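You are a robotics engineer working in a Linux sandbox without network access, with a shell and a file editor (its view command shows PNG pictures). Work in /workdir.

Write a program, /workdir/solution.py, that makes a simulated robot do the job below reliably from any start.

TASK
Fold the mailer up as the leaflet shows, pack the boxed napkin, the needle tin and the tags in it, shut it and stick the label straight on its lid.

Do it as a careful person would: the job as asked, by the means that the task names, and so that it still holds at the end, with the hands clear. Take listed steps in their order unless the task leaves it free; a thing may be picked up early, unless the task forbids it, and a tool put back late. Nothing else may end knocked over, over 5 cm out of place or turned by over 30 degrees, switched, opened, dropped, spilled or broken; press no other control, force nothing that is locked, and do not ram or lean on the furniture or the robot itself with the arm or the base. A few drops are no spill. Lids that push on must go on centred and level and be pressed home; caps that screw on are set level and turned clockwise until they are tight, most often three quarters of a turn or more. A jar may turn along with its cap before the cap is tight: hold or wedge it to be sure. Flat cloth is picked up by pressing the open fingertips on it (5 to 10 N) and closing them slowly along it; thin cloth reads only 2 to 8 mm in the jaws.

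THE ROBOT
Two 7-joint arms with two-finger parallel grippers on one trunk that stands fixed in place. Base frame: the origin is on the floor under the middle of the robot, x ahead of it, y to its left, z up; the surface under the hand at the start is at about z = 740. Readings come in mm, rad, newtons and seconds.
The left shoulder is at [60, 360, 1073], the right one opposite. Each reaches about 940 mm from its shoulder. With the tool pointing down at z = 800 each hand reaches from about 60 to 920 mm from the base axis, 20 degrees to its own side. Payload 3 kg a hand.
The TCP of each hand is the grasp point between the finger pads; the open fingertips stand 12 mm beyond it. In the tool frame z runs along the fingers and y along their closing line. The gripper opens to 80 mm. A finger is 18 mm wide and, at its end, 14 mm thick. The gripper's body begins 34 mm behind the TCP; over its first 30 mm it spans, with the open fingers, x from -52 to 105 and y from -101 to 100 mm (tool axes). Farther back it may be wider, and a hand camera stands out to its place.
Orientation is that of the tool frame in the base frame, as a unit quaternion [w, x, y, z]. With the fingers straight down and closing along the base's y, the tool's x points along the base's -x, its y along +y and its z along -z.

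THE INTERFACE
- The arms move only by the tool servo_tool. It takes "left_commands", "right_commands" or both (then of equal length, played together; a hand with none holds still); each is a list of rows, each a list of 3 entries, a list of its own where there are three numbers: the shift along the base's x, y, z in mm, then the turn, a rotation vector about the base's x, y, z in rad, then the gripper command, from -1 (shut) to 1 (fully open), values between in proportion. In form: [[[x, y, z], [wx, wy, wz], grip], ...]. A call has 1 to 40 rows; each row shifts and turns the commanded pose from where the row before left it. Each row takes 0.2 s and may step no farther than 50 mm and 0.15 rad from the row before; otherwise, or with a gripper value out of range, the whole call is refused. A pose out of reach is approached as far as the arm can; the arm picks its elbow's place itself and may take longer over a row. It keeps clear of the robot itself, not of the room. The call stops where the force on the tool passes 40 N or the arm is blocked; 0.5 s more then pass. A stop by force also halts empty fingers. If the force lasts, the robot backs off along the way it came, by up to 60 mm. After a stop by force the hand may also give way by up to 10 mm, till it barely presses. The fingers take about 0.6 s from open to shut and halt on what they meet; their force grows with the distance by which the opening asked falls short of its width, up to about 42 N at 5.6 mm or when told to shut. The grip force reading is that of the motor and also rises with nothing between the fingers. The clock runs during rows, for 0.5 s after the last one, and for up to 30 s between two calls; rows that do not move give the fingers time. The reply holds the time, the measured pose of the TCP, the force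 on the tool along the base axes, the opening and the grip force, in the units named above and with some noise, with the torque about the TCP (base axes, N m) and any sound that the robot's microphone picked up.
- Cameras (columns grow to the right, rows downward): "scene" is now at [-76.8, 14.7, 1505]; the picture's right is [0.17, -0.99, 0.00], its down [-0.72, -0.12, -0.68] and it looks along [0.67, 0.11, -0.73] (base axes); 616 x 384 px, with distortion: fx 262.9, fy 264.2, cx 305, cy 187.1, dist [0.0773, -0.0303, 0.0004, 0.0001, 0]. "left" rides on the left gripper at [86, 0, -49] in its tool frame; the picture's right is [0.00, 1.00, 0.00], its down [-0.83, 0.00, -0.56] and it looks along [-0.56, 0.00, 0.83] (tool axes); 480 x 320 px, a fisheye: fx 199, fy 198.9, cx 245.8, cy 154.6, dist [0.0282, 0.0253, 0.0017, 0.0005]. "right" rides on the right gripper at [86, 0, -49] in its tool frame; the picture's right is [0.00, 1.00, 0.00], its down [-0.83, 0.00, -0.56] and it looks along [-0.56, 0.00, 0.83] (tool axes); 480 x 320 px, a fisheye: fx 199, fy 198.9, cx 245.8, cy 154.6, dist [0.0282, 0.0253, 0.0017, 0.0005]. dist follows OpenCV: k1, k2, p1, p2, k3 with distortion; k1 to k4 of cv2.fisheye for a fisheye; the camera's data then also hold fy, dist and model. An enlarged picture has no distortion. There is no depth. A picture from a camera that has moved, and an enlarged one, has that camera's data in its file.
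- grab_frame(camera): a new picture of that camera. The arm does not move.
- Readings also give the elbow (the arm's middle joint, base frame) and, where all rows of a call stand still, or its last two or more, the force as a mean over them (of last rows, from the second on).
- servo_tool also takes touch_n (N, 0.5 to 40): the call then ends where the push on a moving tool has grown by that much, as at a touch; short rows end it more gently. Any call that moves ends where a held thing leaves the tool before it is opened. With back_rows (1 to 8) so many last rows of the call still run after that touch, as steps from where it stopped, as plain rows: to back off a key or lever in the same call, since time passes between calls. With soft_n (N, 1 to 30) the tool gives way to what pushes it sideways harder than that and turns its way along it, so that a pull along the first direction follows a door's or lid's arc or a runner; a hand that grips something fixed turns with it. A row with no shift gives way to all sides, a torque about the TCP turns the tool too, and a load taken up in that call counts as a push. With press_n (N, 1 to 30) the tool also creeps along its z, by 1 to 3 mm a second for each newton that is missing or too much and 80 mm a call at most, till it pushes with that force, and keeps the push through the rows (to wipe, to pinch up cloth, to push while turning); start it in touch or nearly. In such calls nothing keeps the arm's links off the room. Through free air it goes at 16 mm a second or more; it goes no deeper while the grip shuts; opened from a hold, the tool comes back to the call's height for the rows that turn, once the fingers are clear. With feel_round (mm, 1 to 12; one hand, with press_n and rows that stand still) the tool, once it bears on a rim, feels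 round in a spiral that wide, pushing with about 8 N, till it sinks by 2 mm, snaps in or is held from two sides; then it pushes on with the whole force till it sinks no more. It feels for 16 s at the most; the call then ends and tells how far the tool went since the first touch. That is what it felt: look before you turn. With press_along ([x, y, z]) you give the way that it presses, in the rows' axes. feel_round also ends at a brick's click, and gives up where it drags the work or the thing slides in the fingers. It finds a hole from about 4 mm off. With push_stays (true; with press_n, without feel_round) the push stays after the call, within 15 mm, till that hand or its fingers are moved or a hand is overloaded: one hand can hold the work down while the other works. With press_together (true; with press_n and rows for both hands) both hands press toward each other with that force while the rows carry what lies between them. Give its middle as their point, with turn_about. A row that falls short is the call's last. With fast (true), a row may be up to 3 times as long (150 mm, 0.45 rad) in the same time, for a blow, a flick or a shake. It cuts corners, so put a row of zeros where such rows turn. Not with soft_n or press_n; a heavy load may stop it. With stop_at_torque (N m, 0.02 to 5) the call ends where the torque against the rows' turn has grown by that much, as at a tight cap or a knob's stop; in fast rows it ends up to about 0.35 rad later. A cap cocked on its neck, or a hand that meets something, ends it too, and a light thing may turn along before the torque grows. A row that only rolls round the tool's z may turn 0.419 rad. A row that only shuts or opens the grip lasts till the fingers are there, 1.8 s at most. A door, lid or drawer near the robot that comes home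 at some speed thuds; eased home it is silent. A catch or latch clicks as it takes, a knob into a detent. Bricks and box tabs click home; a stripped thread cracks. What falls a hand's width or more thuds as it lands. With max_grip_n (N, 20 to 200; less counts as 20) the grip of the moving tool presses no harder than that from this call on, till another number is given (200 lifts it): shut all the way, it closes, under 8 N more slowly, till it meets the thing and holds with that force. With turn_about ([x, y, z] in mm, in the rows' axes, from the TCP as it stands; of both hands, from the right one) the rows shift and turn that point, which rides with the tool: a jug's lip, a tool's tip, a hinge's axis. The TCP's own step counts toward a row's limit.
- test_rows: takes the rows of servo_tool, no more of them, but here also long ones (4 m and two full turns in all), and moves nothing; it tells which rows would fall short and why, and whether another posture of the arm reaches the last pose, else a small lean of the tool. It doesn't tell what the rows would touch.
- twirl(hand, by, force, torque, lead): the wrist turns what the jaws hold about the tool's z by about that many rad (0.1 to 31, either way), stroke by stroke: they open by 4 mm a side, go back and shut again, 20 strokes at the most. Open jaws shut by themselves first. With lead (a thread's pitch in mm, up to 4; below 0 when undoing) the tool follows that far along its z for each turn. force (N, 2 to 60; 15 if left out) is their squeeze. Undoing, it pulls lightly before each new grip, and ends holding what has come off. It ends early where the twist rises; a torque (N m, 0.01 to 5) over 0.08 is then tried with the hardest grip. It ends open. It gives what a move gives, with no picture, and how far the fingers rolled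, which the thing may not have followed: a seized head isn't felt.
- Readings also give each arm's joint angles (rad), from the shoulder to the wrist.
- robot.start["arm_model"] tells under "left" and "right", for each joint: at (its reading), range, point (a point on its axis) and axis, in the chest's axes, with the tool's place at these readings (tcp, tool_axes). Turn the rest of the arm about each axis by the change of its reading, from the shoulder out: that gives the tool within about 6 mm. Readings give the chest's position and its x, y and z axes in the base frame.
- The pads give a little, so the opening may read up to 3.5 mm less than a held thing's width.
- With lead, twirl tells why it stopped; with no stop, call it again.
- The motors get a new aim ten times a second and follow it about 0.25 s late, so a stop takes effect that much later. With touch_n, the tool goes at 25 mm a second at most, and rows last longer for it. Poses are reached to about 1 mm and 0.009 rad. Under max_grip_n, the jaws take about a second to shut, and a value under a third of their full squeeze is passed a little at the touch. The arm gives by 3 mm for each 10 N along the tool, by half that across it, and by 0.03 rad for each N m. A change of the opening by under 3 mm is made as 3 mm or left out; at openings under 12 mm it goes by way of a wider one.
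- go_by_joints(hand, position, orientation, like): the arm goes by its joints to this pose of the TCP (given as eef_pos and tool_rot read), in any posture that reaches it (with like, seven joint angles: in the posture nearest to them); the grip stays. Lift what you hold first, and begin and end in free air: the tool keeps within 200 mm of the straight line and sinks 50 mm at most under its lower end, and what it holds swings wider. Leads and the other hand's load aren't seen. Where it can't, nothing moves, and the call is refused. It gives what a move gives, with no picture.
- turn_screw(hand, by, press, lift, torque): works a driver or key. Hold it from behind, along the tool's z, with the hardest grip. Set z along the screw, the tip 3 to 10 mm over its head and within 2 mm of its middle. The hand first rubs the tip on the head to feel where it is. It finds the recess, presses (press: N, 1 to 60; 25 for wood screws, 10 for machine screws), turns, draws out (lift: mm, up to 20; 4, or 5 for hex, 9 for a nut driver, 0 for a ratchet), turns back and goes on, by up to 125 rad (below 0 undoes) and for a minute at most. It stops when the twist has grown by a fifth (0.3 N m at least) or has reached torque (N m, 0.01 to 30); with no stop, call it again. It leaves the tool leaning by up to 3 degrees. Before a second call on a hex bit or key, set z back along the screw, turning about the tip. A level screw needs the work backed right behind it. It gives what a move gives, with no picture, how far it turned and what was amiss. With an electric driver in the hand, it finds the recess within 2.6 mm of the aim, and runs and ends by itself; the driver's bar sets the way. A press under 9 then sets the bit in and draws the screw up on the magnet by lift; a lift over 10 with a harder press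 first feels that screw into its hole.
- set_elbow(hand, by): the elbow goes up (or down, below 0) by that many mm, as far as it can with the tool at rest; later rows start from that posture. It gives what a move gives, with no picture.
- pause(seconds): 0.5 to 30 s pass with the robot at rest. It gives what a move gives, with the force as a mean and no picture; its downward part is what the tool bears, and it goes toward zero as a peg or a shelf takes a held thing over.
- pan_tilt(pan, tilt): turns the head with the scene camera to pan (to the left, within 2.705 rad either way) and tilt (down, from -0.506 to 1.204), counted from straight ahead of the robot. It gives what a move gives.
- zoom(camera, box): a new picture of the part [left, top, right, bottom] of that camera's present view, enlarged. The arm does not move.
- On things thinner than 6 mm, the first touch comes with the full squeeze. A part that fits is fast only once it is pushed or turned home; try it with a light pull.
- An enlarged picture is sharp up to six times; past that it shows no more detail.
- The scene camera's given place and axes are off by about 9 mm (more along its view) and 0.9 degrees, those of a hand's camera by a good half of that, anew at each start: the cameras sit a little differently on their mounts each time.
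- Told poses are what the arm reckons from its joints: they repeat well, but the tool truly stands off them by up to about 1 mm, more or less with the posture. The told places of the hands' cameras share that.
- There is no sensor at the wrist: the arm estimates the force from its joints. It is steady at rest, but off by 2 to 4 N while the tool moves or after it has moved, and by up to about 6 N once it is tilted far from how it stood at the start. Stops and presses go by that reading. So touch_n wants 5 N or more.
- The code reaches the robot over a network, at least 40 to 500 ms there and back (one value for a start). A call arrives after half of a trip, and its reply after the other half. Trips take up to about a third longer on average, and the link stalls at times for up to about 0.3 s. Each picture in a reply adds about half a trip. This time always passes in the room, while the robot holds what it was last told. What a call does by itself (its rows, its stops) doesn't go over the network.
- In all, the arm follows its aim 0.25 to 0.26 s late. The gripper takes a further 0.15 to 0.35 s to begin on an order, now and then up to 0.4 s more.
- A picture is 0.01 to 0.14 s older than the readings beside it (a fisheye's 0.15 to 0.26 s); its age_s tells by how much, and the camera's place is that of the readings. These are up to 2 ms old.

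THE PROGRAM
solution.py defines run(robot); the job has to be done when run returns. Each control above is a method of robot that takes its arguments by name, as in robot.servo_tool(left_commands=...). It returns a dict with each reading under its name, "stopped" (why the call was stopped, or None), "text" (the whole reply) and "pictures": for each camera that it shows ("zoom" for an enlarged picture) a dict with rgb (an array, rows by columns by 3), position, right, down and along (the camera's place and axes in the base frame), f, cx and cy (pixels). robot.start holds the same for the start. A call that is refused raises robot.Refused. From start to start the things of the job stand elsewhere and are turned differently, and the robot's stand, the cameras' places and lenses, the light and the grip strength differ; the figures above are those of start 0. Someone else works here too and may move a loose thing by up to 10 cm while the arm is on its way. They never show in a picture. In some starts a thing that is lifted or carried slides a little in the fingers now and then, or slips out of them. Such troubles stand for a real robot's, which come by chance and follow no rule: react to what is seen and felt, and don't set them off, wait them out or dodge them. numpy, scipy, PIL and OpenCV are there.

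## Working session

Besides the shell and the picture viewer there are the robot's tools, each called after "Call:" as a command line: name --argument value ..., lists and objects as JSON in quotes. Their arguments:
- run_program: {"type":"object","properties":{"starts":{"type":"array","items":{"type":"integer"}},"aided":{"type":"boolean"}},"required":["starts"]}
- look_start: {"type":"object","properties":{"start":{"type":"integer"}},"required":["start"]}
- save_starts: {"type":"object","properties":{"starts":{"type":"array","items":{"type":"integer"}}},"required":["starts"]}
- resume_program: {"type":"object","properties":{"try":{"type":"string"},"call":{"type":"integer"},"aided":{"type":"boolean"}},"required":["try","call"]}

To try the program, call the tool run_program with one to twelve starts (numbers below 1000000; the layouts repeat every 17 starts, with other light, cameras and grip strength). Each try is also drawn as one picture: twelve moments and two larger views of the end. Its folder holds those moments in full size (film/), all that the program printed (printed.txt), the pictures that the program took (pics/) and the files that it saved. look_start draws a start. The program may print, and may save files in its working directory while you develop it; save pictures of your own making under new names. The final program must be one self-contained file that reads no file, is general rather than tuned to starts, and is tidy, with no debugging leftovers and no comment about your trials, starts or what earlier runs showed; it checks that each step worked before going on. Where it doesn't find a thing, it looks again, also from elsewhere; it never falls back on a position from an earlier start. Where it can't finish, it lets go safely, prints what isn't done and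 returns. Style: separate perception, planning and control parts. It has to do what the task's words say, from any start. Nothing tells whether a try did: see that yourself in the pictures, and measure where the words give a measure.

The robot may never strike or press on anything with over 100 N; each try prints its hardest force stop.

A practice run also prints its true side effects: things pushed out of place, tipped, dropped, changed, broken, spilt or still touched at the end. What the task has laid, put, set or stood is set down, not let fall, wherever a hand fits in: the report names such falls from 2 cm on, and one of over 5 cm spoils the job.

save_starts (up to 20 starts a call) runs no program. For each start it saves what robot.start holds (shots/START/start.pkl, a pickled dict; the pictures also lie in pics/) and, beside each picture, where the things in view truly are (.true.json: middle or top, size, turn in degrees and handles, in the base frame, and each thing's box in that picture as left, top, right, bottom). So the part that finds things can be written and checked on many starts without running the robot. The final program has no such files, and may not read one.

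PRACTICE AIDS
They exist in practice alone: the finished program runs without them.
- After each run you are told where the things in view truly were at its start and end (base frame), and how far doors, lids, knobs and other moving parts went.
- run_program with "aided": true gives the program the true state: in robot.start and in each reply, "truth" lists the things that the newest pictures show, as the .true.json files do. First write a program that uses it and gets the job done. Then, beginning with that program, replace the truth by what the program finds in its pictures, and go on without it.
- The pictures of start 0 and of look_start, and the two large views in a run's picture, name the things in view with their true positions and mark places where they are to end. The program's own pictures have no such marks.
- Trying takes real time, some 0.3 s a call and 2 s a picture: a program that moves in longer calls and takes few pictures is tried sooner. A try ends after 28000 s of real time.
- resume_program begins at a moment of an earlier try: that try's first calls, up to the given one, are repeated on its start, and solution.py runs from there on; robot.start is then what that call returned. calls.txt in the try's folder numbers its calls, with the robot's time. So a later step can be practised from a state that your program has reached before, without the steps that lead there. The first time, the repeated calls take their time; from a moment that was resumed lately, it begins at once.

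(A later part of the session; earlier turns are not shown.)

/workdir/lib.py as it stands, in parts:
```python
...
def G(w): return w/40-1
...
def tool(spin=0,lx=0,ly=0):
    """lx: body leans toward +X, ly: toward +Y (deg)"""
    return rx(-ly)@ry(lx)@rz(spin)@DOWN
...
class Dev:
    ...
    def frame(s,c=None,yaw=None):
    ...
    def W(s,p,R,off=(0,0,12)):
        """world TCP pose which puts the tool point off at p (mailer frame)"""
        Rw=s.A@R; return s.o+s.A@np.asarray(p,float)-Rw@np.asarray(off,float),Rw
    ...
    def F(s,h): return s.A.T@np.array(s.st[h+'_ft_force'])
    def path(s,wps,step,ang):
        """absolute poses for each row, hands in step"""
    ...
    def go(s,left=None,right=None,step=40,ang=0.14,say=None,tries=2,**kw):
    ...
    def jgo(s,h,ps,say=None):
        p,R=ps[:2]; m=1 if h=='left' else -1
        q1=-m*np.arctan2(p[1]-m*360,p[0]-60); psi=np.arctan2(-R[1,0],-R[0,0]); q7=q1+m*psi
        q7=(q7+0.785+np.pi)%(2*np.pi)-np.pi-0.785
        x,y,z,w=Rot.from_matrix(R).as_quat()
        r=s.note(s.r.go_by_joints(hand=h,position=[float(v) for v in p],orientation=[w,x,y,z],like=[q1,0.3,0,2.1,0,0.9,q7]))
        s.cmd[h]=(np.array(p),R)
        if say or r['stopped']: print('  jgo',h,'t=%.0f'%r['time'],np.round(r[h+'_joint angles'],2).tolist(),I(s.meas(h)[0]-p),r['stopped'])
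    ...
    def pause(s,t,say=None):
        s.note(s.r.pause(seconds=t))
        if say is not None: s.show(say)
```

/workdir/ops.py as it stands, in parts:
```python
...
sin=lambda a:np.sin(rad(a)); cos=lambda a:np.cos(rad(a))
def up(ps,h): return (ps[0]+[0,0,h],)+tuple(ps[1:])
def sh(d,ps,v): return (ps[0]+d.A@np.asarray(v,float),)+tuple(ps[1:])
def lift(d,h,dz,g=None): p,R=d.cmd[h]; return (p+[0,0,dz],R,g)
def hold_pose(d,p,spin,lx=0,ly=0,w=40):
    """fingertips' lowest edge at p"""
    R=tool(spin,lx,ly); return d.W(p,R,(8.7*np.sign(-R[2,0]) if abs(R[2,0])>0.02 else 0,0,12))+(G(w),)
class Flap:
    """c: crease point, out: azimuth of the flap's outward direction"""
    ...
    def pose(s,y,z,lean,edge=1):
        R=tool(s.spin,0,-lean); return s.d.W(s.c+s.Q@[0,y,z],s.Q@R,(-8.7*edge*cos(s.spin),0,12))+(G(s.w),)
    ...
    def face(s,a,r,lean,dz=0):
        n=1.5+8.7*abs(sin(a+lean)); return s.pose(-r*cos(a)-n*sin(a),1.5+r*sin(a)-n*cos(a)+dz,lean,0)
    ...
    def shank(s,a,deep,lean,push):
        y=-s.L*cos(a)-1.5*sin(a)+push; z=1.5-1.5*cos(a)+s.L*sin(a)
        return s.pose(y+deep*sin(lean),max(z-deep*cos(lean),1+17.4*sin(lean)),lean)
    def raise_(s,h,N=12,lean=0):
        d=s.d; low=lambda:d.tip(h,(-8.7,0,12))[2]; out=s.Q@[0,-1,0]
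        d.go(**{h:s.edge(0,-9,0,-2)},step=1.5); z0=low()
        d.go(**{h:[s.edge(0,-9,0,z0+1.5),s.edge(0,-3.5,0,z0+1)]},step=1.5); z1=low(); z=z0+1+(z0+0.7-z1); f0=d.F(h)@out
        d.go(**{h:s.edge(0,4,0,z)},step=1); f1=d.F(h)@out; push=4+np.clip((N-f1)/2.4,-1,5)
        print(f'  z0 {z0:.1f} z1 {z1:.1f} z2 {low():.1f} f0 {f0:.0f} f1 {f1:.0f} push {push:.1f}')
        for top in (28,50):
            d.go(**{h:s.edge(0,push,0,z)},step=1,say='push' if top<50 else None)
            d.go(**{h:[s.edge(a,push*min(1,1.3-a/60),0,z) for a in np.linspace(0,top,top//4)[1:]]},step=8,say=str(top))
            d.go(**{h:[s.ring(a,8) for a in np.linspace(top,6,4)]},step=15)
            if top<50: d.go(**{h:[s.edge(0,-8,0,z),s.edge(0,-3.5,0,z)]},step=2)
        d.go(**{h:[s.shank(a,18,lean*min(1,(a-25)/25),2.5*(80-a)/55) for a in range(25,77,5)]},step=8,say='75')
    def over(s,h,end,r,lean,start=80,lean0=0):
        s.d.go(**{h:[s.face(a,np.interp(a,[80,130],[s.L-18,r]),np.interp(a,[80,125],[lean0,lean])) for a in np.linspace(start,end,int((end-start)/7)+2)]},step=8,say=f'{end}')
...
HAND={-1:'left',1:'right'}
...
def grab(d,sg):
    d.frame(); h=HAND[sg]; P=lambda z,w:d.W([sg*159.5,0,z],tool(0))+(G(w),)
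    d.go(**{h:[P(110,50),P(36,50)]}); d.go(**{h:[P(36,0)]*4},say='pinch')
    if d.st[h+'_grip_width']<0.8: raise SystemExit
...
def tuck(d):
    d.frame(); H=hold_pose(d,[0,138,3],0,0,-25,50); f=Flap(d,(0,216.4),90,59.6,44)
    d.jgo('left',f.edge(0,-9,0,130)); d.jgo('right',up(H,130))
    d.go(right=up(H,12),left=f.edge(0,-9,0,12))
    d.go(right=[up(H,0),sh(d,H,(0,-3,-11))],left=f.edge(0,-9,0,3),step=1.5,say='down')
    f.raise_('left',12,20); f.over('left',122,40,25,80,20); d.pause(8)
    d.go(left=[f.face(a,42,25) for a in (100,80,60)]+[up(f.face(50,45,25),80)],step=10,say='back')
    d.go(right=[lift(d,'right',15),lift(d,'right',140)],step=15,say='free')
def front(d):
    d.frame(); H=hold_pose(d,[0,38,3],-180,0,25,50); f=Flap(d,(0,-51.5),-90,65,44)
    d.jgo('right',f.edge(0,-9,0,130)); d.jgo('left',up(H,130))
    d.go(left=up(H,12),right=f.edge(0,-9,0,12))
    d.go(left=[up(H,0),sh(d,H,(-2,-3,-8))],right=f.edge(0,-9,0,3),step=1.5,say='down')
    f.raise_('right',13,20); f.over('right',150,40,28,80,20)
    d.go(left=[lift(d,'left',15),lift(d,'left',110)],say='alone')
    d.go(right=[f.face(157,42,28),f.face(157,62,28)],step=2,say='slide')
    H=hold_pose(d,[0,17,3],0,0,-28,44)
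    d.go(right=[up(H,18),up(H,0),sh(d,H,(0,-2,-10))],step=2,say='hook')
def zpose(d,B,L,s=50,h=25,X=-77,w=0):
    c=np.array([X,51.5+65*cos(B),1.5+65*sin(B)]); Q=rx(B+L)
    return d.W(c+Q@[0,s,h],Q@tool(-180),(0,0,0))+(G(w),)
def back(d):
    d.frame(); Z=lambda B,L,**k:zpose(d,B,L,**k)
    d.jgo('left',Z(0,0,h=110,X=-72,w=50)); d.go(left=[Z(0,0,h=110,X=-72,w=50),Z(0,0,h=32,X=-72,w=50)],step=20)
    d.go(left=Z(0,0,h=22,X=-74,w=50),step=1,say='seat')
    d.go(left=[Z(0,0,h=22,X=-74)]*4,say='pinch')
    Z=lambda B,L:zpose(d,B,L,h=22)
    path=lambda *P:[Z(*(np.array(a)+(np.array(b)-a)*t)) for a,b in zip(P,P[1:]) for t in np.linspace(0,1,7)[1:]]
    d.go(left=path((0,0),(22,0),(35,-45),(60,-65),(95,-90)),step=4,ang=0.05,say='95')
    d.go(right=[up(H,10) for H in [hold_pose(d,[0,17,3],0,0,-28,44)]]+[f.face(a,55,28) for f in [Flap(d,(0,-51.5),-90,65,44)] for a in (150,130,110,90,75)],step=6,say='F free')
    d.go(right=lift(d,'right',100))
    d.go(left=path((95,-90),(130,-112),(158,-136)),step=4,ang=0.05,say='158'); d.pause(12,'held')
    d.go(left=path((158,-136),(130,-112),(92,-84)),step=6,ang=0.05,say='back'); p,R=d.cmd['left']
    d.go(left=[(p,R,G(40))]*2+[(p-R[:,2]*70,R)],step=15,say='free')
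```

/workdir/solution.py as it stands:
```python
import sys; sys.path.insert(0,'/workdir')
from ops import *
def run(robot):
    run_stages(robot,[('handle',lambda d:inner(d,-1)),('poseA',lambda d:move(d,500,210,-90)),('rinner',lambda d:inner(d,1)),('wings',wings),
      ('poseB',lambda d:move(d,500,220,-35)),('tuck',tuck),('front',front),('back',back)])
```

Call:
resume_program --try "051_start13" --call 84 --aided true

```text
start 13: the program ran to its end; ended at 313 s after 24 calls; force stops 1, the hardest at 40 N; side effects: mailer front is still touched; picture: runs/052_start13/film.png
truly, at the start (base frame, mm): mailer middle [556.0, 215.0, 741.0], turned -70.0 degrees; boxed napkin middle [547.0, -271.0, 754.0], turned -108.0 degrees; mailer inside top [559.0, 216.0, 743.0], turned -70.0 degrees; needle tin middle [488.0, -198.0, 754.0], turned -115.0 degrees; tags middle [455.0, -288.0, 754.0], turned -106.0 degrees; label middle [636.0, -304.0, 821.0], turned -110.0 degrees; label feeder middle [679.0, -319.0, 783.0], turned -110.0 degrees; mailer back wall middle [635.0, 243.0, 741.0], turned to -0.0 degrees (shut 90.0, open 0.0); order board middle [589.0, -286.0, 743.0], turned -110.0 degrees; mailer right outer wall middle [596.0, 101.0, 741.0], turned to -0.0 degrees (shut 90.0, open 0.0); mailer front wall middle [477.0, 186.0, 741.0], turned to 0.0 degrees (shut 90.0, open 0.0); mailer right back ear middle [669.0, 141.0, 741.0], turned to 0.0 degrees (shut 90.0, open 0.0); mailer right front ear middle [514.0, 86.0, 741.0], turned to -0.0 degrees (shut 90.0, open 0.0); mailer right wall top middle [608.0, 67.0, 741.0], turned to -0.0 degrees (shut 90.0, open 0.0); mailer right inner wall middle [620.0, 34.0, 741.0], turned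 to -0.0 degrees (shut 90.0, open 0.0); mailer left outer wall middle [515.0, 329.0, 741.0], turned to -0.0 degrees (shut 90.0, open 0.0)
truly, at the end (base frame, mm): mailer middle [525.0, 256.0, 741.0], turned -35.0 degrees; mailer inside top [528.0, 260.0, 743.0], turned -35.0 degrees; tags middle [455.0, -288.0, 754.0], turned -106.0 degrees; mailer front wall middle [512.0, 238.0, 755.0], turned to 154.8 degrees (shut 90.0, open 0.0); mailer right front ear middle [590.0, 174.0, 770.0], turned to -47.9 degrees (shut 90.0, open 0.0); mailer left front ear middle [426.0, 289.0, 770.0], turned to -47.9 degrees (shut 90.0, open 0.0); mailer back wall middle [574.0, 325.0, 742.0], turned to 0.0 degrees (shut 90.0, open 0.0); mailer right outer wall middle [624.0, 187.0, 742.0], turned to 0.3 degrees (shut 90.0, open 0.0); mailer left outer wall middle [426.0, 326.0, 742.0], turned to 0.3 degrees (shut 90.0, open 0.0); mailer right back ear middle [661.0, 262.0, 742.0], turned to 0.2 degrees (shut 90.0, open 0.0); mailer left back ear middle [485.0, 386.0, 742.0], turned to 0.6 degrees (shut 90.0, open 0.0); mailer right inner wall middle [655.0, 165.0, 774.0], turned to 90.6 degrees (shut 90.0, open 0.0); mailer right wall top middle [654.0, 166.0, 742.0], turned to 1.2 degrees (shut 90.0, open 0.0); mailer left wall top middle [397.0, 347.0, 742.0], turned to 0.5 degrees (shut 90.0, open 0.0); mailer left inner wall middle [394.0, 349.0, 774.0], turned to 88.7 degrees (shut 90.0, open 0.0); mailer lid middle [621.0, 392.0, 742.0], turned to 0.0 degrees (shut 90.0, open 0.0)
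truly, parts that move: mailer back wall turns from 90 (shut) to 0 (open) degrees: -0 at the start, -0.1 to 3.5 on the way, 0 at the end; mailer right outer wall turns from 90 (shut) to 0 (open) degrees: -0 at the start, -0 to 0.5 on the way, 0.3 at the end; mailer front wall turns from 90 (shut) to 0 (open) degrees: 0 at the start, 0 to 154.8 on the way, 154.8 at the end; mailer right back ear turns from 90 (shut) to 0 (open) degrees: 0 at the start, 0 to 0.2 on the way, 0.2 at the end; mailer right front ear turns from 90 (shut) to 0 (open) degrees: -0 at the start, -47.9 to 0.1 on the way, -47.9 at the end; mailer right wall top turns from 90 (shut) to 0 (open) degrees: -0 at the start, -0 to 1.3 on the way, 1.2 at the end; mailer right inner wall turns from 90 (shut) to 0 (open) degrees: -0 at the start, -0 to 90.8 on the way, 90.6 at the end; mailer left outer wall turns from 90 (shut) to 0 (open) degrees: -0 at the start, -0 to 0.7 on the way, 0.3 at the end
down     t=265 | l lag(2,3,8) F(1,0,21) w50 | r lag(1,0,0) F(-2,1,1) w43 | rW=104 M(0,0,1) y-35 t0
  z0 -0.0 z1 1.8 z2 1.1 f0 -1 f1 12 push 4.6
push     t=273 | r lag(0,-5,1) F(0,-12,5) w43 | rW=104 M(0,0,1) y-35 t0
28       t=275 | r lag(0,-4,-1) F(-1,-7,0) w43 | F=24 rW=104 M(0,1,2) y-35 t0
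50       t=285 | r lag(0,-2,0) F(0,-3,-1) w43 | B=4 F=46 rW=103 M(0,1,5) y-35 t3
    ! ['stopped in row 5 (left hand): the force on the tool passed its limit at 40 N ']
75       t=296 | r lag(0,-1,-1) F(-1,-2,1) w43 | F=71 rW=103 M(0,5,1) y-35 t0
150      t=300 | r lag(0,-1,5) F(0,-5,11) w43 | F=141 lfe=-11 rW=103 rfe=-11 M(0,5,1) y-35 t0
alone    t=302 | l lag(0,0,0) F(2,-5,0) w50 | F=143 lfe=-15 rI=91 rfe=-15 M(0,6,1) y-35 t0
slide    t=305 | r lag(1,1,3) F(-2,0,5) w43 | F=142 lfe=-13 rI=91 rfe=-13 M(0,26,1) y-35 t0
hook     t=311 | r lag(1,7,26) F(0,5,39) w43 | F=152 lfe=-36 rI=91 rfe=-36 M(-1,43,1) y-35 t0
BLOCKED  t=311 | l lag(0,-1,0) F(2,-5,0) w50 | r lag(1,7,26) F(0,5,39) w43 | F=152 lfe=-36 rI=91 rfe=-36 M(-1,43,1) y-35 t0
  snap : F=154 lI=89 lfe=-44 rI=91 rfe=-44 M(-1,43,1) y-35 t0
```

```bash
cd /workdir && python3 - <<'E'
s=open('/workdir/ops.py').read()
s=s.replace("""d.go(**{h:[s.shank(a,18,lean*min(1,(a-25)/25),2.5*(80-a)/55) for a in range(25,77,5)]},step=8,say='75')""",
"""d.go(**{h:[s.shank(20,18,lean,-6)]+[s.shank(a,18,lean,0.5) for a in range(20,77,5)]},step=8,say='75')""")
s=s.replace("raise_('left',12,20)","raise_('left',12,22)").replace("raise_('right',13,20)","raise_('right',13,22)")
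a=s.index("    f.raise_('right',13,22)"); b=s.index("def zpose")
s=s[:a]+'''    f.raise_('right',13,22); f.over('right',150,46,28,80,22); d.go(right=f.face(154,46,28,-6),step=2,say='press')
    d.go(left=[lift(d,'left',15),lift(d,'left',110)],say='alone')
'''+s[b:]
s=s.replace("[up(H,10) for H in [hold_pose(d,[0,17,3],0,0,-28,44)]]+[f.face(a,55,28)","[f.face(a,46,28)")
s=s.replace("    d.go(left=path((0,0),(22,0),(35,-45),(60,-65),(95,-90)),step=4,ang=0.05,say='95')","    for a,b in (((0,0),(22,0)),((22,0),(35,-45)),((35,-45),(60,-65)),((60,-65),(95,-90))): d.go(left=path(a,b),step=4,ang=0.05,say=str(b))")
open('/workdir/ops.py','w').write(s)
E
```

```text
(no output)
```

Call:
resume_program --try "051_start13" --call 84 --aided true

```text
start 13: the program ran to its end; ended at 357 s after 36 calls; force stops 0; side effects: none; picture: runs/053_start13/film.png
truly, at the start (base frame, mm): mailer middle [556.0, 215.0, 741.0], turned -70.0 degrees; boxed napkin middle [547.0, -271.0, 754.0], turned -108.0 degrees; mailer inside top [559.0, 216.0, 743.0], turned -70.0 degrees; needle tin middle [488.0, -198.0, 754.0], turned -115.0 degrees; tags middle [455.0, -288.0, 754.0], turned -106.0 degrees; label middle [636.0, -304.0, 821.0], turned -110.0 degrees; label feeder middle [679.0, -319.0, 783.0], turned -110.0 degrees; mailer back wall middle [635.0, 243.0, 741.0], turned to -0.0 degrees (shut 90.0, open 0.0); order board middle [589.0, -286.0, 743.0], turned -110.0 degrees; mailer right outer wall middle [596.0, 101.0, 741.0], turned to -0.0 degrees (shut 90.0, open 0.0); mailer front wall middle [477.0, 186.0, 741.0], turned to 0.0 degrees (shut 90.0, open 0.0); mailer right back ear middle [669.0, 141.0, 741.0], turned to 0.0 degrees (shut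 90.0, open 0.0); mailer right front ear middle [514.0, 86.0, 741.0], turned to -0.0 degrees (shut 90.0, open 0.0); mailer right wall top middle [608.0, 67.0, 741.0], turned to -0.0 degrees (shut 90.0, open 0.0); mailer right inner wall middle [620.0, 34.0, 741.0], turned to -0.0 degrees (shut 90.0, open 0.0); mailer left outer wall middle [515.0, 329.0, 741.0], turned to -0.0 degrees (shut 90.0, open 0.0)
truly, at the end (base frame, mm): mailer middle [474.0, 183.0, 742.0], turned -34.0 degrees; boxed napkin middle [547.0, -271.0, 754.0], turned -108.0 degrees; mailer inside top [476.0, 186.0, 743.0], turned -34.0 degrees; needle tin middle [488.0, -198.0, 754.0], turned -115.0 degrees; tags middle [455.0, -288.0, 754.0], turned -106.0 degrees; label middle [636.0, -304.0, 821.0], turned -110.0 degrees; mailer left lid wing middle [490.0, 346.0, 817.0], turned to 84.2 degrees (shut 90.0, open 0.0); mailer tuck flap middle [587.0, 348.0, 841.0], turned to 67.0 degrees (shut 90.0, open 0.0); mailer front wall middle [445.0, 141.0, 774.0], turned to 92.5 degrees (shut 90.0, open 0.0); mailer lid middle [560.0, 308.0, 795.0], turned to -13.2 degrees (shut 90.0, open 0.0); mailer left back ear middle [429.0, 307.0, 759.0], turned to 0.2 degrees (shut 90.0, open 0.0); mailer left front ear middle [353.0, 191.0, 773.0], turned to -30.3 degrees (shut 90.0, open 0.0); mailer right front ear middle [525.0, 73.0, 773.0], turned to -30.3 degrees (shut 90.0, open 0.0); mailer back wall middle [518.0, 248.0, 760.0], turned to 33.5 degrees (shut 90.0, open 0.0); mailer right lid wing middle [614.0, 261.0, 816.0], turned to 103.3 degrees (shut 90.0, open 0.0); mailer left outer wall middle [374.0, 251.0, 742.0], turned to -0.1 degrees (shut 90.0, open 0.0)
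truly, parts that move: mailer back wall turns from 90 (shut) to 0 (open) degrees: -0 at the start, -0.1 to 86.3 on the way, 33.5 at the end; mailer right outer wall turns from 90 (shut) to 0 (open) degrees: -0 at the start, -0 to 0.8 on the way, 0.5 at the end; mailer front wall turns from 90 (shut) to 0 (open) degrees: 0 at the start, 0 to 156.6 on the way, 92.5 at the end; mailer right back ear turns from 90 (shut) to 0 (open) degrees: 0 at the start, 0 to 0.4 on the way, 0.4 at the end; mailer right front ear turns from 90 (shut) to 0 (open) degrees: -0 at the start, -59.5 to 0.1 on the way, -30.3 at the end; mailer right wall top turns from 90 (shut) to 0 (open) degrees: -0 at the start, -0 to 1.3 on the way, 1.2 at the end; mailer right inner wall turns from 90 (shut) to 0 (open) degrees: -0 at the start, -0 to 90.7 on the way, 90.7 at the end; mailer left outer wall turns from 90 (shut) to 0 (open) degrees: -0 at the start, -0.1 to 0.6 on the way, -0.1 at the end
down     t=265 | l lag(2,3,8) F(-1,-2,22) w50 | r lag(0,0,1) F(-1,0,1) w43 | lW=100 rW=104 M(0,0,1) y-35 t0
  z0 -0.0 z1 2.0 z2 0.9 f0 -1 f1 11 push 5.0
push     t=273 | r lag(0,-4,1) F(-1,-13,8) w43 | lW=100 rW=104 M(0,1,1) y-35 t0
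28       t=275 | r lag(0,-4,-1) F(-2,-7,1) w43 | F=24 lW=100 rW=104 M(0,1,2) y-35 t0
50       t=285 | r lag(0,-2,-1) F(0,-3,-1) w43 | B=3 F=47 lW=100 rW=103 M(0,1,4) y-35 t3
75       t=291 | r lag(0,-1,0) F(-1,-3,0) w43 | F=74 lW=100 rW=103 M(0,1,3) y-35 t1
150      t=294 | r lag(0,-3,4) F(-2,-12,8) w43 | F=144 lW=100 lfe=-17 rI=91 rW=103 rfe=-17 M(0,1,1) y-35 t0
press    t=296 | r lag(0,-1,7) F(-1,-6,12) w43 | F=151 lW=100 lfe=-42 rI=91 rW=103 rfe=-42 M(0,1,1) y-35 t0
alone    t=298 | l lag(0,0,1) F(1,-2,0) w50 | F=149 lI=89 lfe=-29 rI=91 rfe=-29 M(-1,8,1) y-35 t0
== mark front t=299.6 F=150 lI=89 lfe=-33 rI=91 rfe=-33 M(-1,8,1) y-35 t0
seat     t=306 | l lag(1,0,0) F(0,0,0) w50 | F=150 Tuck=67 lW=100 lfe=-37 rW=103 rfe=-37 M(0,0,1) y-35 t0
pinch    t=309 | l lag(0,1,0) F(-3,1,0) w3 | F=150 Tuck=67 lW=90 lfe=-37 rW=103 rfe=-37 M(1,-1,1) y-36 t0
(22, 0)  t=313 | l lag(0,1,-1) F(-1,5,-4) w3 | B=17 F=151 Lid=4 Tuck=67 lW=90 lfe=-40 rW=103 rfe=-40 M(0,0,3) y-35 t1
(35, -45) t=316 | l lag(0,3,0) F(-3,8,-2) w3 | B=17 F=155 Lid=-25 Tuck=67 lW=90 lfe=-51 rW=103 rfe=-51 M(1,-3,5) y-35 t4
(60, -65) t=319 | l lag(0,2,1) F(-2,6,-2) w3 | B=48 F=157 Lid=-48 Tuck=67 lW=90 lfe=-60 rW=103 rfe=-60 M(1,-5,3) y-35 t1
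(95, -90) t=323 | l lag(1,2,5) F(-3,6,9) w3 | B=86 F=155 Lid=-76 Tuck=67 lI=89 lW=90 lfe=-56 rfe=-56 M(1,-5,1) y-35 t0
F free   t=327 | r lag(0,-1,1) F(-3,1,3) w43 | B=45 F=130 Lid=-41 Tuck=67 lW=90 lfe=-30 rW=103 rfe=-30 M(2,-44,6) y-35 t5
158      t=334 | l lag(0,-1,0) F(1,1,1) w3 | B=35 F=93 Lid=8 Tuck=67 lI=89 lW=90 lfe=-30 rW=103 rfe=-30 M(1,-117,16) y-35 t17
held     t=347 | l lag(0,-1,0) F(0,1,1) w3 | r lag(0,-1,0) F(-2,2,0) w43 | B=35 F=93 Lid=8 Tuck=67 lI=89 lW=90 lfe=-30 rW=103 rfe=-30 M(1,-117,16) y-35 t16
back     t=351 | l lag(0,-1,0) F(-1,-1,1) w3 | B=35 F=93 Lid=-13 Tuck=67 lI=89 lW=82 lfe=-30 rW=103 rfe=-30 M(0,-55,30) y-33 t12
free     t=354 | l lag(0,0,0) F(0,2,0) w40 | B=34 F=92 Lid=-13 Tuck=67 lW=84 lfe=-30 rW=103 rfe=-30 M(0,-54,2) y-34 t0
== mark back t=355.7 B=34 F=92 Lid=-13 Tuck=67 lW=84 lfe=-30 rW=103 rfe=-30 M(0,-54,2) y-34 t0
  snap : B=34 F=92 Lid=-13 Tuck=67 lW=84 lfe=-30 rW=103 rfe=-30 M(0,-54,2) y-34 t0
```

```bash
cd /workdir && python3 - <<'E'
s=open('/workdir/ops.py').read()
a=s.index("    for a,b in (((0,0),(22,0))")
s=s[:a]+'''    d.go(left=path((0,0),(22,0),(35,-45),(65,-72)),step=4,ang=0.05,say='65'); d.go(left=path((65,-72),(34,-42)),step=6,say='relax')
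    f=Flap(d,(0,-51.5),-90,65,44); g=Flap(d,(-25,-51.5),-90,65,44)
    d.go(right=[f.face(a,46,28) for a in (150,130,110,90,75)],step=6,say='F free')
    d.go(right=[g.pose(-14,12,30),g.pose(-2.5,12,30)],step=3,say='stop')
    for a,b in (((34,-42),(95,-98)),((95,-98),(130,-122)),((130,-122),(160,-145))): d.go(left=path(a,b),step=4,ang=0.05,say=str(b))
    d.pause(12,'held')
    d.go(left=path((160,-145),(130,-122),(94,-88)),step=6,ang=0.05,say='back'); p,R=d.cmd['left']
    d.go(left=[(p,R,G(40))]*2+[(p-R[:,2]*70,R)],step=15,say='free')
    d.go(right=[g.pose(-20,12,30),g.pose(-40,130,30)])
'''
s=s.replace("d.go(right=f.face(154,46,28,-6),step=2,say='press')","d.go(right=sh(d,f.face(154,46,28,-6),(0,-4,0)),step=2,say='press')")
open('/workdir/ops.py','w').write(s)
E
grep pause runs/053_start13/calls.txt | tail -4
```

```text
84 254.5 s pause
103 299.6 s pause
115 346.9 s pause
118 355.7 s pause
```

Call:
resume_program --try "053_start13" --call 103 --aided true

```text
start 13: the program ran to its end; ended at 366 s after 18 calls; force stops 0; side effects: none; picture: runs/054_start13/film.png
truly, at the start (base frame, mm): mailer middle [556.0, 215.0, 741.0], turned -70.0 degrees; boxed napkin middle [547.0, -271.0, 754.0], turned -108.0 degrees; mailer inside top [559.0, 216.0, 743.0], turned -70.0 degrees; needle tin middle [488.0, -198.0, 754.0], turned -115.0 degrees; tags middle [455.0, -288.0, 754.0], turned -106.0 degrees; label middle [636.0, -304.0, 821.0], turned -110.0 degrees; label feeder middle [679.0, -319.0, 783.0], turned -110.0 degrees; mailer back wall middle [635.0, 243.0, 741.0], turned to -0.0 degrees (shut 90.0, open 0.0); order board middle [589.0, -286.0, 743.0], turned -110.0 degrees; mailer right outer wall middle [596.0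, 101.0, 741.0], turned to -0.0 degrees (shut 90.0, open 0.0); mailer front wall middle [477.0, 186.0, 741.0], turned to 0.0 degrees (shut 90.0, open 0.0); mailer right back ear middle [669.0, 141.0, 741.0], turned to 0.0 degrees (shut 90.0, open 0.0); mailer right front ear middle [514.0, 86.0, 741.0], turned to -0.0 degrees (shut 90.0, open 0.0); mailer right wall top middle [608.0, 67.0, 741.0], turned to -0.0 degrees (shut 90.0, open 0.0); mailer right inner wall middle [620.0, 34.0, 741.0], turned to -0.0 degrees (shut 90.0, open 0.0); mailer left outer wall middle [515.0, 329.0, 741.0], turned to -0.0 degrees (shut 90.0, open 0.0)
truly, at the end (base frame, mm): mailer middle [505.0, 225.0, 741.0], turned -35.0 degrees; boxed napkin middle [547.0, -271.0, 754.0], turned -108.0 degrees; mailer inside top [507.0, 229.0, 743.0], turned -35.0 degrees; needle tin middle [488.0, -198.0, 754.0], turned -115.0 degrees; tags middle [455.0, -288.0, 754.0], turned -106.0 degrees; label middle [636.0, -304.0, 821.0], turned -110.0 degrees; mailer left lid wing middle [507.0, 362.0, 823.0], turned to 90.2 degrees (shut 90.0, open 0.0); mailer front wall middle [476.0, 184.0, 774.0], turned to 91.9 degrees (shut 90.0, open 0.0); mailer lid middle [568.0, 315.0, 799.0], turned to -89.7 degrees (shut 90.0, open 0.0); mailer left back ear middle [455.0, 338.0, 771.0], turned to -20.8 degrees (shut 90.0, open 0.0); mailer left front ear middle [384.0, 236.0, 773.0], turned to -27.1 degrees (shut 90.0, open 0.0); mailer tuck flap middle [605.0, 367.0, 818.0], turned to 67.0 degrees (shut 90.0, open 0.0); mailer back wall middle [537.0, 271.0, 774.0], turned to 82.3 degrees (shut 90.0, open 0.0); mailer right lid wing middle [628.0, 276.0, 823.0], turned to 103.3 degrees (shut 90.0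, open 0.0); mailer right front ear middle [556.0, 115.0, 773.0], turned to -27.1 degrees (shut 90.0, open 0.0); mailer left inner wall middle [374.0, 318.0, 773.0], turned to 88.7 degrees (shut 90.0, open 0.0)
truly, parts that move: mailer back wall turns from 90 (shut) to 0 (open) degrees: -0 at the start, -0.1 to 151.2 on the way, 82.3 at the end; mailer right outer wall turns from 90 (shut) to 0 (open) degrees: -0 at the start, -0 to 0.8 on the way, 0 at the end; mailer front wall turns from 90 (shut) to 0 (open) degrees: 0 at the start, 0 to 154.7 on the way, 91.9 at the end; mailer right back ear turns from 90 (shut) to 0 (open) degrees: 0 at the start, 0 to 0.4 on the way, 0.4 at the end; mailer right front ear turns from 90 (shut) to 0 (open) degrees: -0 at the start, -53.8 to 0.1 on the way, -27.1 at the end; mailer right wall top turns from 90 (shut) to 0 (open) degrees: -0 at the start, -0 to 1.3 on the way, 1.2 at the end; mailer right inner wall turns from 90 (shut) to 0 (open) degrees: -0 at the start, -0 to 90.7 on the way, 90.7 at the end; mailer left outer wall turns from 90 (shut) to 0 (open) degrees: -0 at the start, -0 to 0.6 on the way, 0 at the end
seat     t=306 | l lag(1,0,0) F(1,0,-1) w50 | F=150 Tuck=67 lW=100 lfe=-37 rW=103 rfe=-37 M(0,0,1) y-35 t0
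pinch    t=309 | l lag(0,0,0) F(-2,1,0) w3 | F=150 Tuck=67 lW=90 lfe=-37 rW=103 rfe=-37 M(1,-1,1) y-36 t0
65       t=317 | l lag(1,2,1) F(-2,5,-1) w3 | B=56 F=155 Lid=-61 Tuck=67 lW=90 lfe=-54 rW=103 rfe=-54 M(2,-4,2) y-35 t1
relax    t=320 | l lag(1,0,-1) F(0,-3,0) w3 | B=31 F=152 Lid=-36 Tuck=67 lW=90 lfe=-47 rW=103 rfe=-47 M(1,-2,1) y-35 t0
F free   t=324 | r lag(0,0,1) F(-1,2,1) w43 | B=26 F=92 Lid=-32 Tuck=67 lI=89 lW=90 lfe=-27 rW=103 rfe=-27 M(0,-3,4) y-35 t1
stop     t=329 | r lag(1,-1,0) F(-1,-1,1) w43 | B=26 F=92 Lid=-33 Tuck=67 lI=89 lW=90 lfe=-27 rW=103 rfe=-27 M(1,-2,3) y-35 t2
(95, -98) t=334 | l lag(1,2,2) F(0,6,4) w3 | B=83 F=125 Lid=-83 Tuck=67 lI=89 lW=90 lfe=-27 rW=103 rfe=-27 M(2,-10,1) y-35 t0
(130, -122) t=337 | l lag(2,-1,3) F(2,-1,10) w3 | B=122 F=124 Lid=-116 Tuck=67 lI=89 lW=90 lfe=-27 rW=103 rfe=-27 M(2,-10,1) y-35 t0
(160, -145) t=341 | l lag(2,2,10) F(-2,13,29) w3 | B=146 F=114 Lid=-136 Tuck=67 lI=89 lW=90 lbe=-17 lfe=-27 rW=103 rfe=-27 M(2,-7,1) y-35 t0
held     t=354 | l lag(2,-1,6) F(-2,2,16) w3 | r lag(1,-2,1) F(-1,1,3) w43 | B=151 F=114 Lid=-140 Tuck=67 lI=89 lW=90 lbe=-40 lfe=-27 rW=103 rfe=-27 M(2,-7,1) y-35 t0
back     t=358 | l lag(1,-1,0) F(0,0,-2) w3 | B=93 F=94 Lid=-92 Tuck=67 lI=89 lW=90 lbe=-21 lfe=-27 rW=103 rfe=-27 M(1,-2,3) y-35 t2
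free     t=361 | l lag(1,-1,0) F(1,0,0) w40 | B=82 F=92 Lid=-90 Tuck=67 lI=89 lW=90 lbe=-21 lfe=-27 rfe=-27 M(1,-2,1) y-35 t0
== mark back t=364.2 B=82 F=92 Lid=-90 Tuck=67 lI=89 lW=90 lbe=-21 lfe=-27 rW=103 rfe=-27 M(1,-2,1) y-35 t0
  snap : B=82 F=92 Lid=-90 Tuck=67 lI=89 lW=90 lbe=-21 lfe=-27 rW=103 rfe=-27 M(1,-2,1) y-35 t0
```

```bash
cd /workdir
python3 - <<'E'
s=open('/workdir/ops.py').read()
s+='''
def slide(d,h,x,y,yaw):
    p,R=d.cmd[h]; p=d.A.T@(p-d.o); R=d.A.T@R; o=d.o[:2].copy(); y0=np.degrees(np.arctan2(d.A[1,0],d.A[0,0])); wp=[]
    for t in np.linspace(0,1,8)[1:]:
        d.frame(o+(np.array([x,y])-o)*t,y0+(yaw-y0)*t); wp.append(d.W(p,R,(0,0,0)))
    d.go(**{h:wp},step=15,ang=0.06,say='carried')
def ear(d,sx,sy,z=29,r=32):
    h=HAND[sx]; c=np.array([sx*85,sy*51.5,z]); u=lambda e:np.array([sx*cos(e),-sy*sin(e),0]); n=lambda e:np.array([sx*sin(e),sy*cos(e),0])
    P=lambda e,off,w,dz=0:d.W(c+r*u(e)+off*n(e)+[0,0,dz],tool(sx*sy*(90-e)))+(G(w),)
    def Q(e,w=36):
        k=np.interp(e,[90,130,172],[r-8.7,r-4,r-2]); p=c+k*u(e)+1.5*n(e)
        return d.W(p+[-sx*w/2,-sy*8.7,0]+[0,sy*min(0,0),0],tool(0))+(G(w),)
    d.jgo(h,P(0,12,66,80),1); d.go(**{h:[P(0,12,66,75),P(0,12,66)]},step=20)
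    d.go(**{h:[P(0,o,w) for o,w in ((12,50),(12,36),(11,26),(9,20),(6,14),(3,8),(0,0),(0,0),(0,0))]},say='pinch')
    d.go(**{h:[P(e,0,0) for e in range(10,91,10)]},ang=0.1,say='90')
    d.go(**{h:[Q(90,w) for w in (10,20,30,36,36)]+[Q(e) for e in range(98,180,8)]+[sh(d,Q(176),(0,sy*7,0))]},step=4,say='176'); d.pause(8)
    d.go(**{h:[Q(e) for e in (170,150,130,110,90)]+[up(Q(90),80)]},step=10,say='free')
def hold_inner(d,sg):
    d.frame(); d.jgo(HAND[sg],d.W([sg*159.5,0,150],tool(0))); grab(d,sg)
def lean_inner(d,sg,a):
    d.go(**{HAND[sg]:[up(d.W(np.array([sg*159.5,0,1.5])+34.5*np.array([sg*sin(k),0,cos(k)]),tool(0,sg*k,0)),-4*k/a) for k in (a/2,a)]},ang=0.07,step=3)
def ears_r(d):
    d.go(right=(np.array([450,-50,950.]),d.cmd['right'][1]))
    hold_inner(d,-1); slide(d,'left',500,215,-65); lean_inner(d,-1,15); d.frame()
    ear(d,1,-1); ear(d,1,1)
'''
open('/workdir/ops.py','w').write(s)
s=open('/workdir/solution.py').read().replace("('back',back)","('back',back),('ears_r',ears_r)")
open('/workdir/solution.py','w').write(s)
E
grep pause runs/054_start13/calls.txt | tail -2
```

```text
115 353.6 s pause
119 364.2 s pause
```

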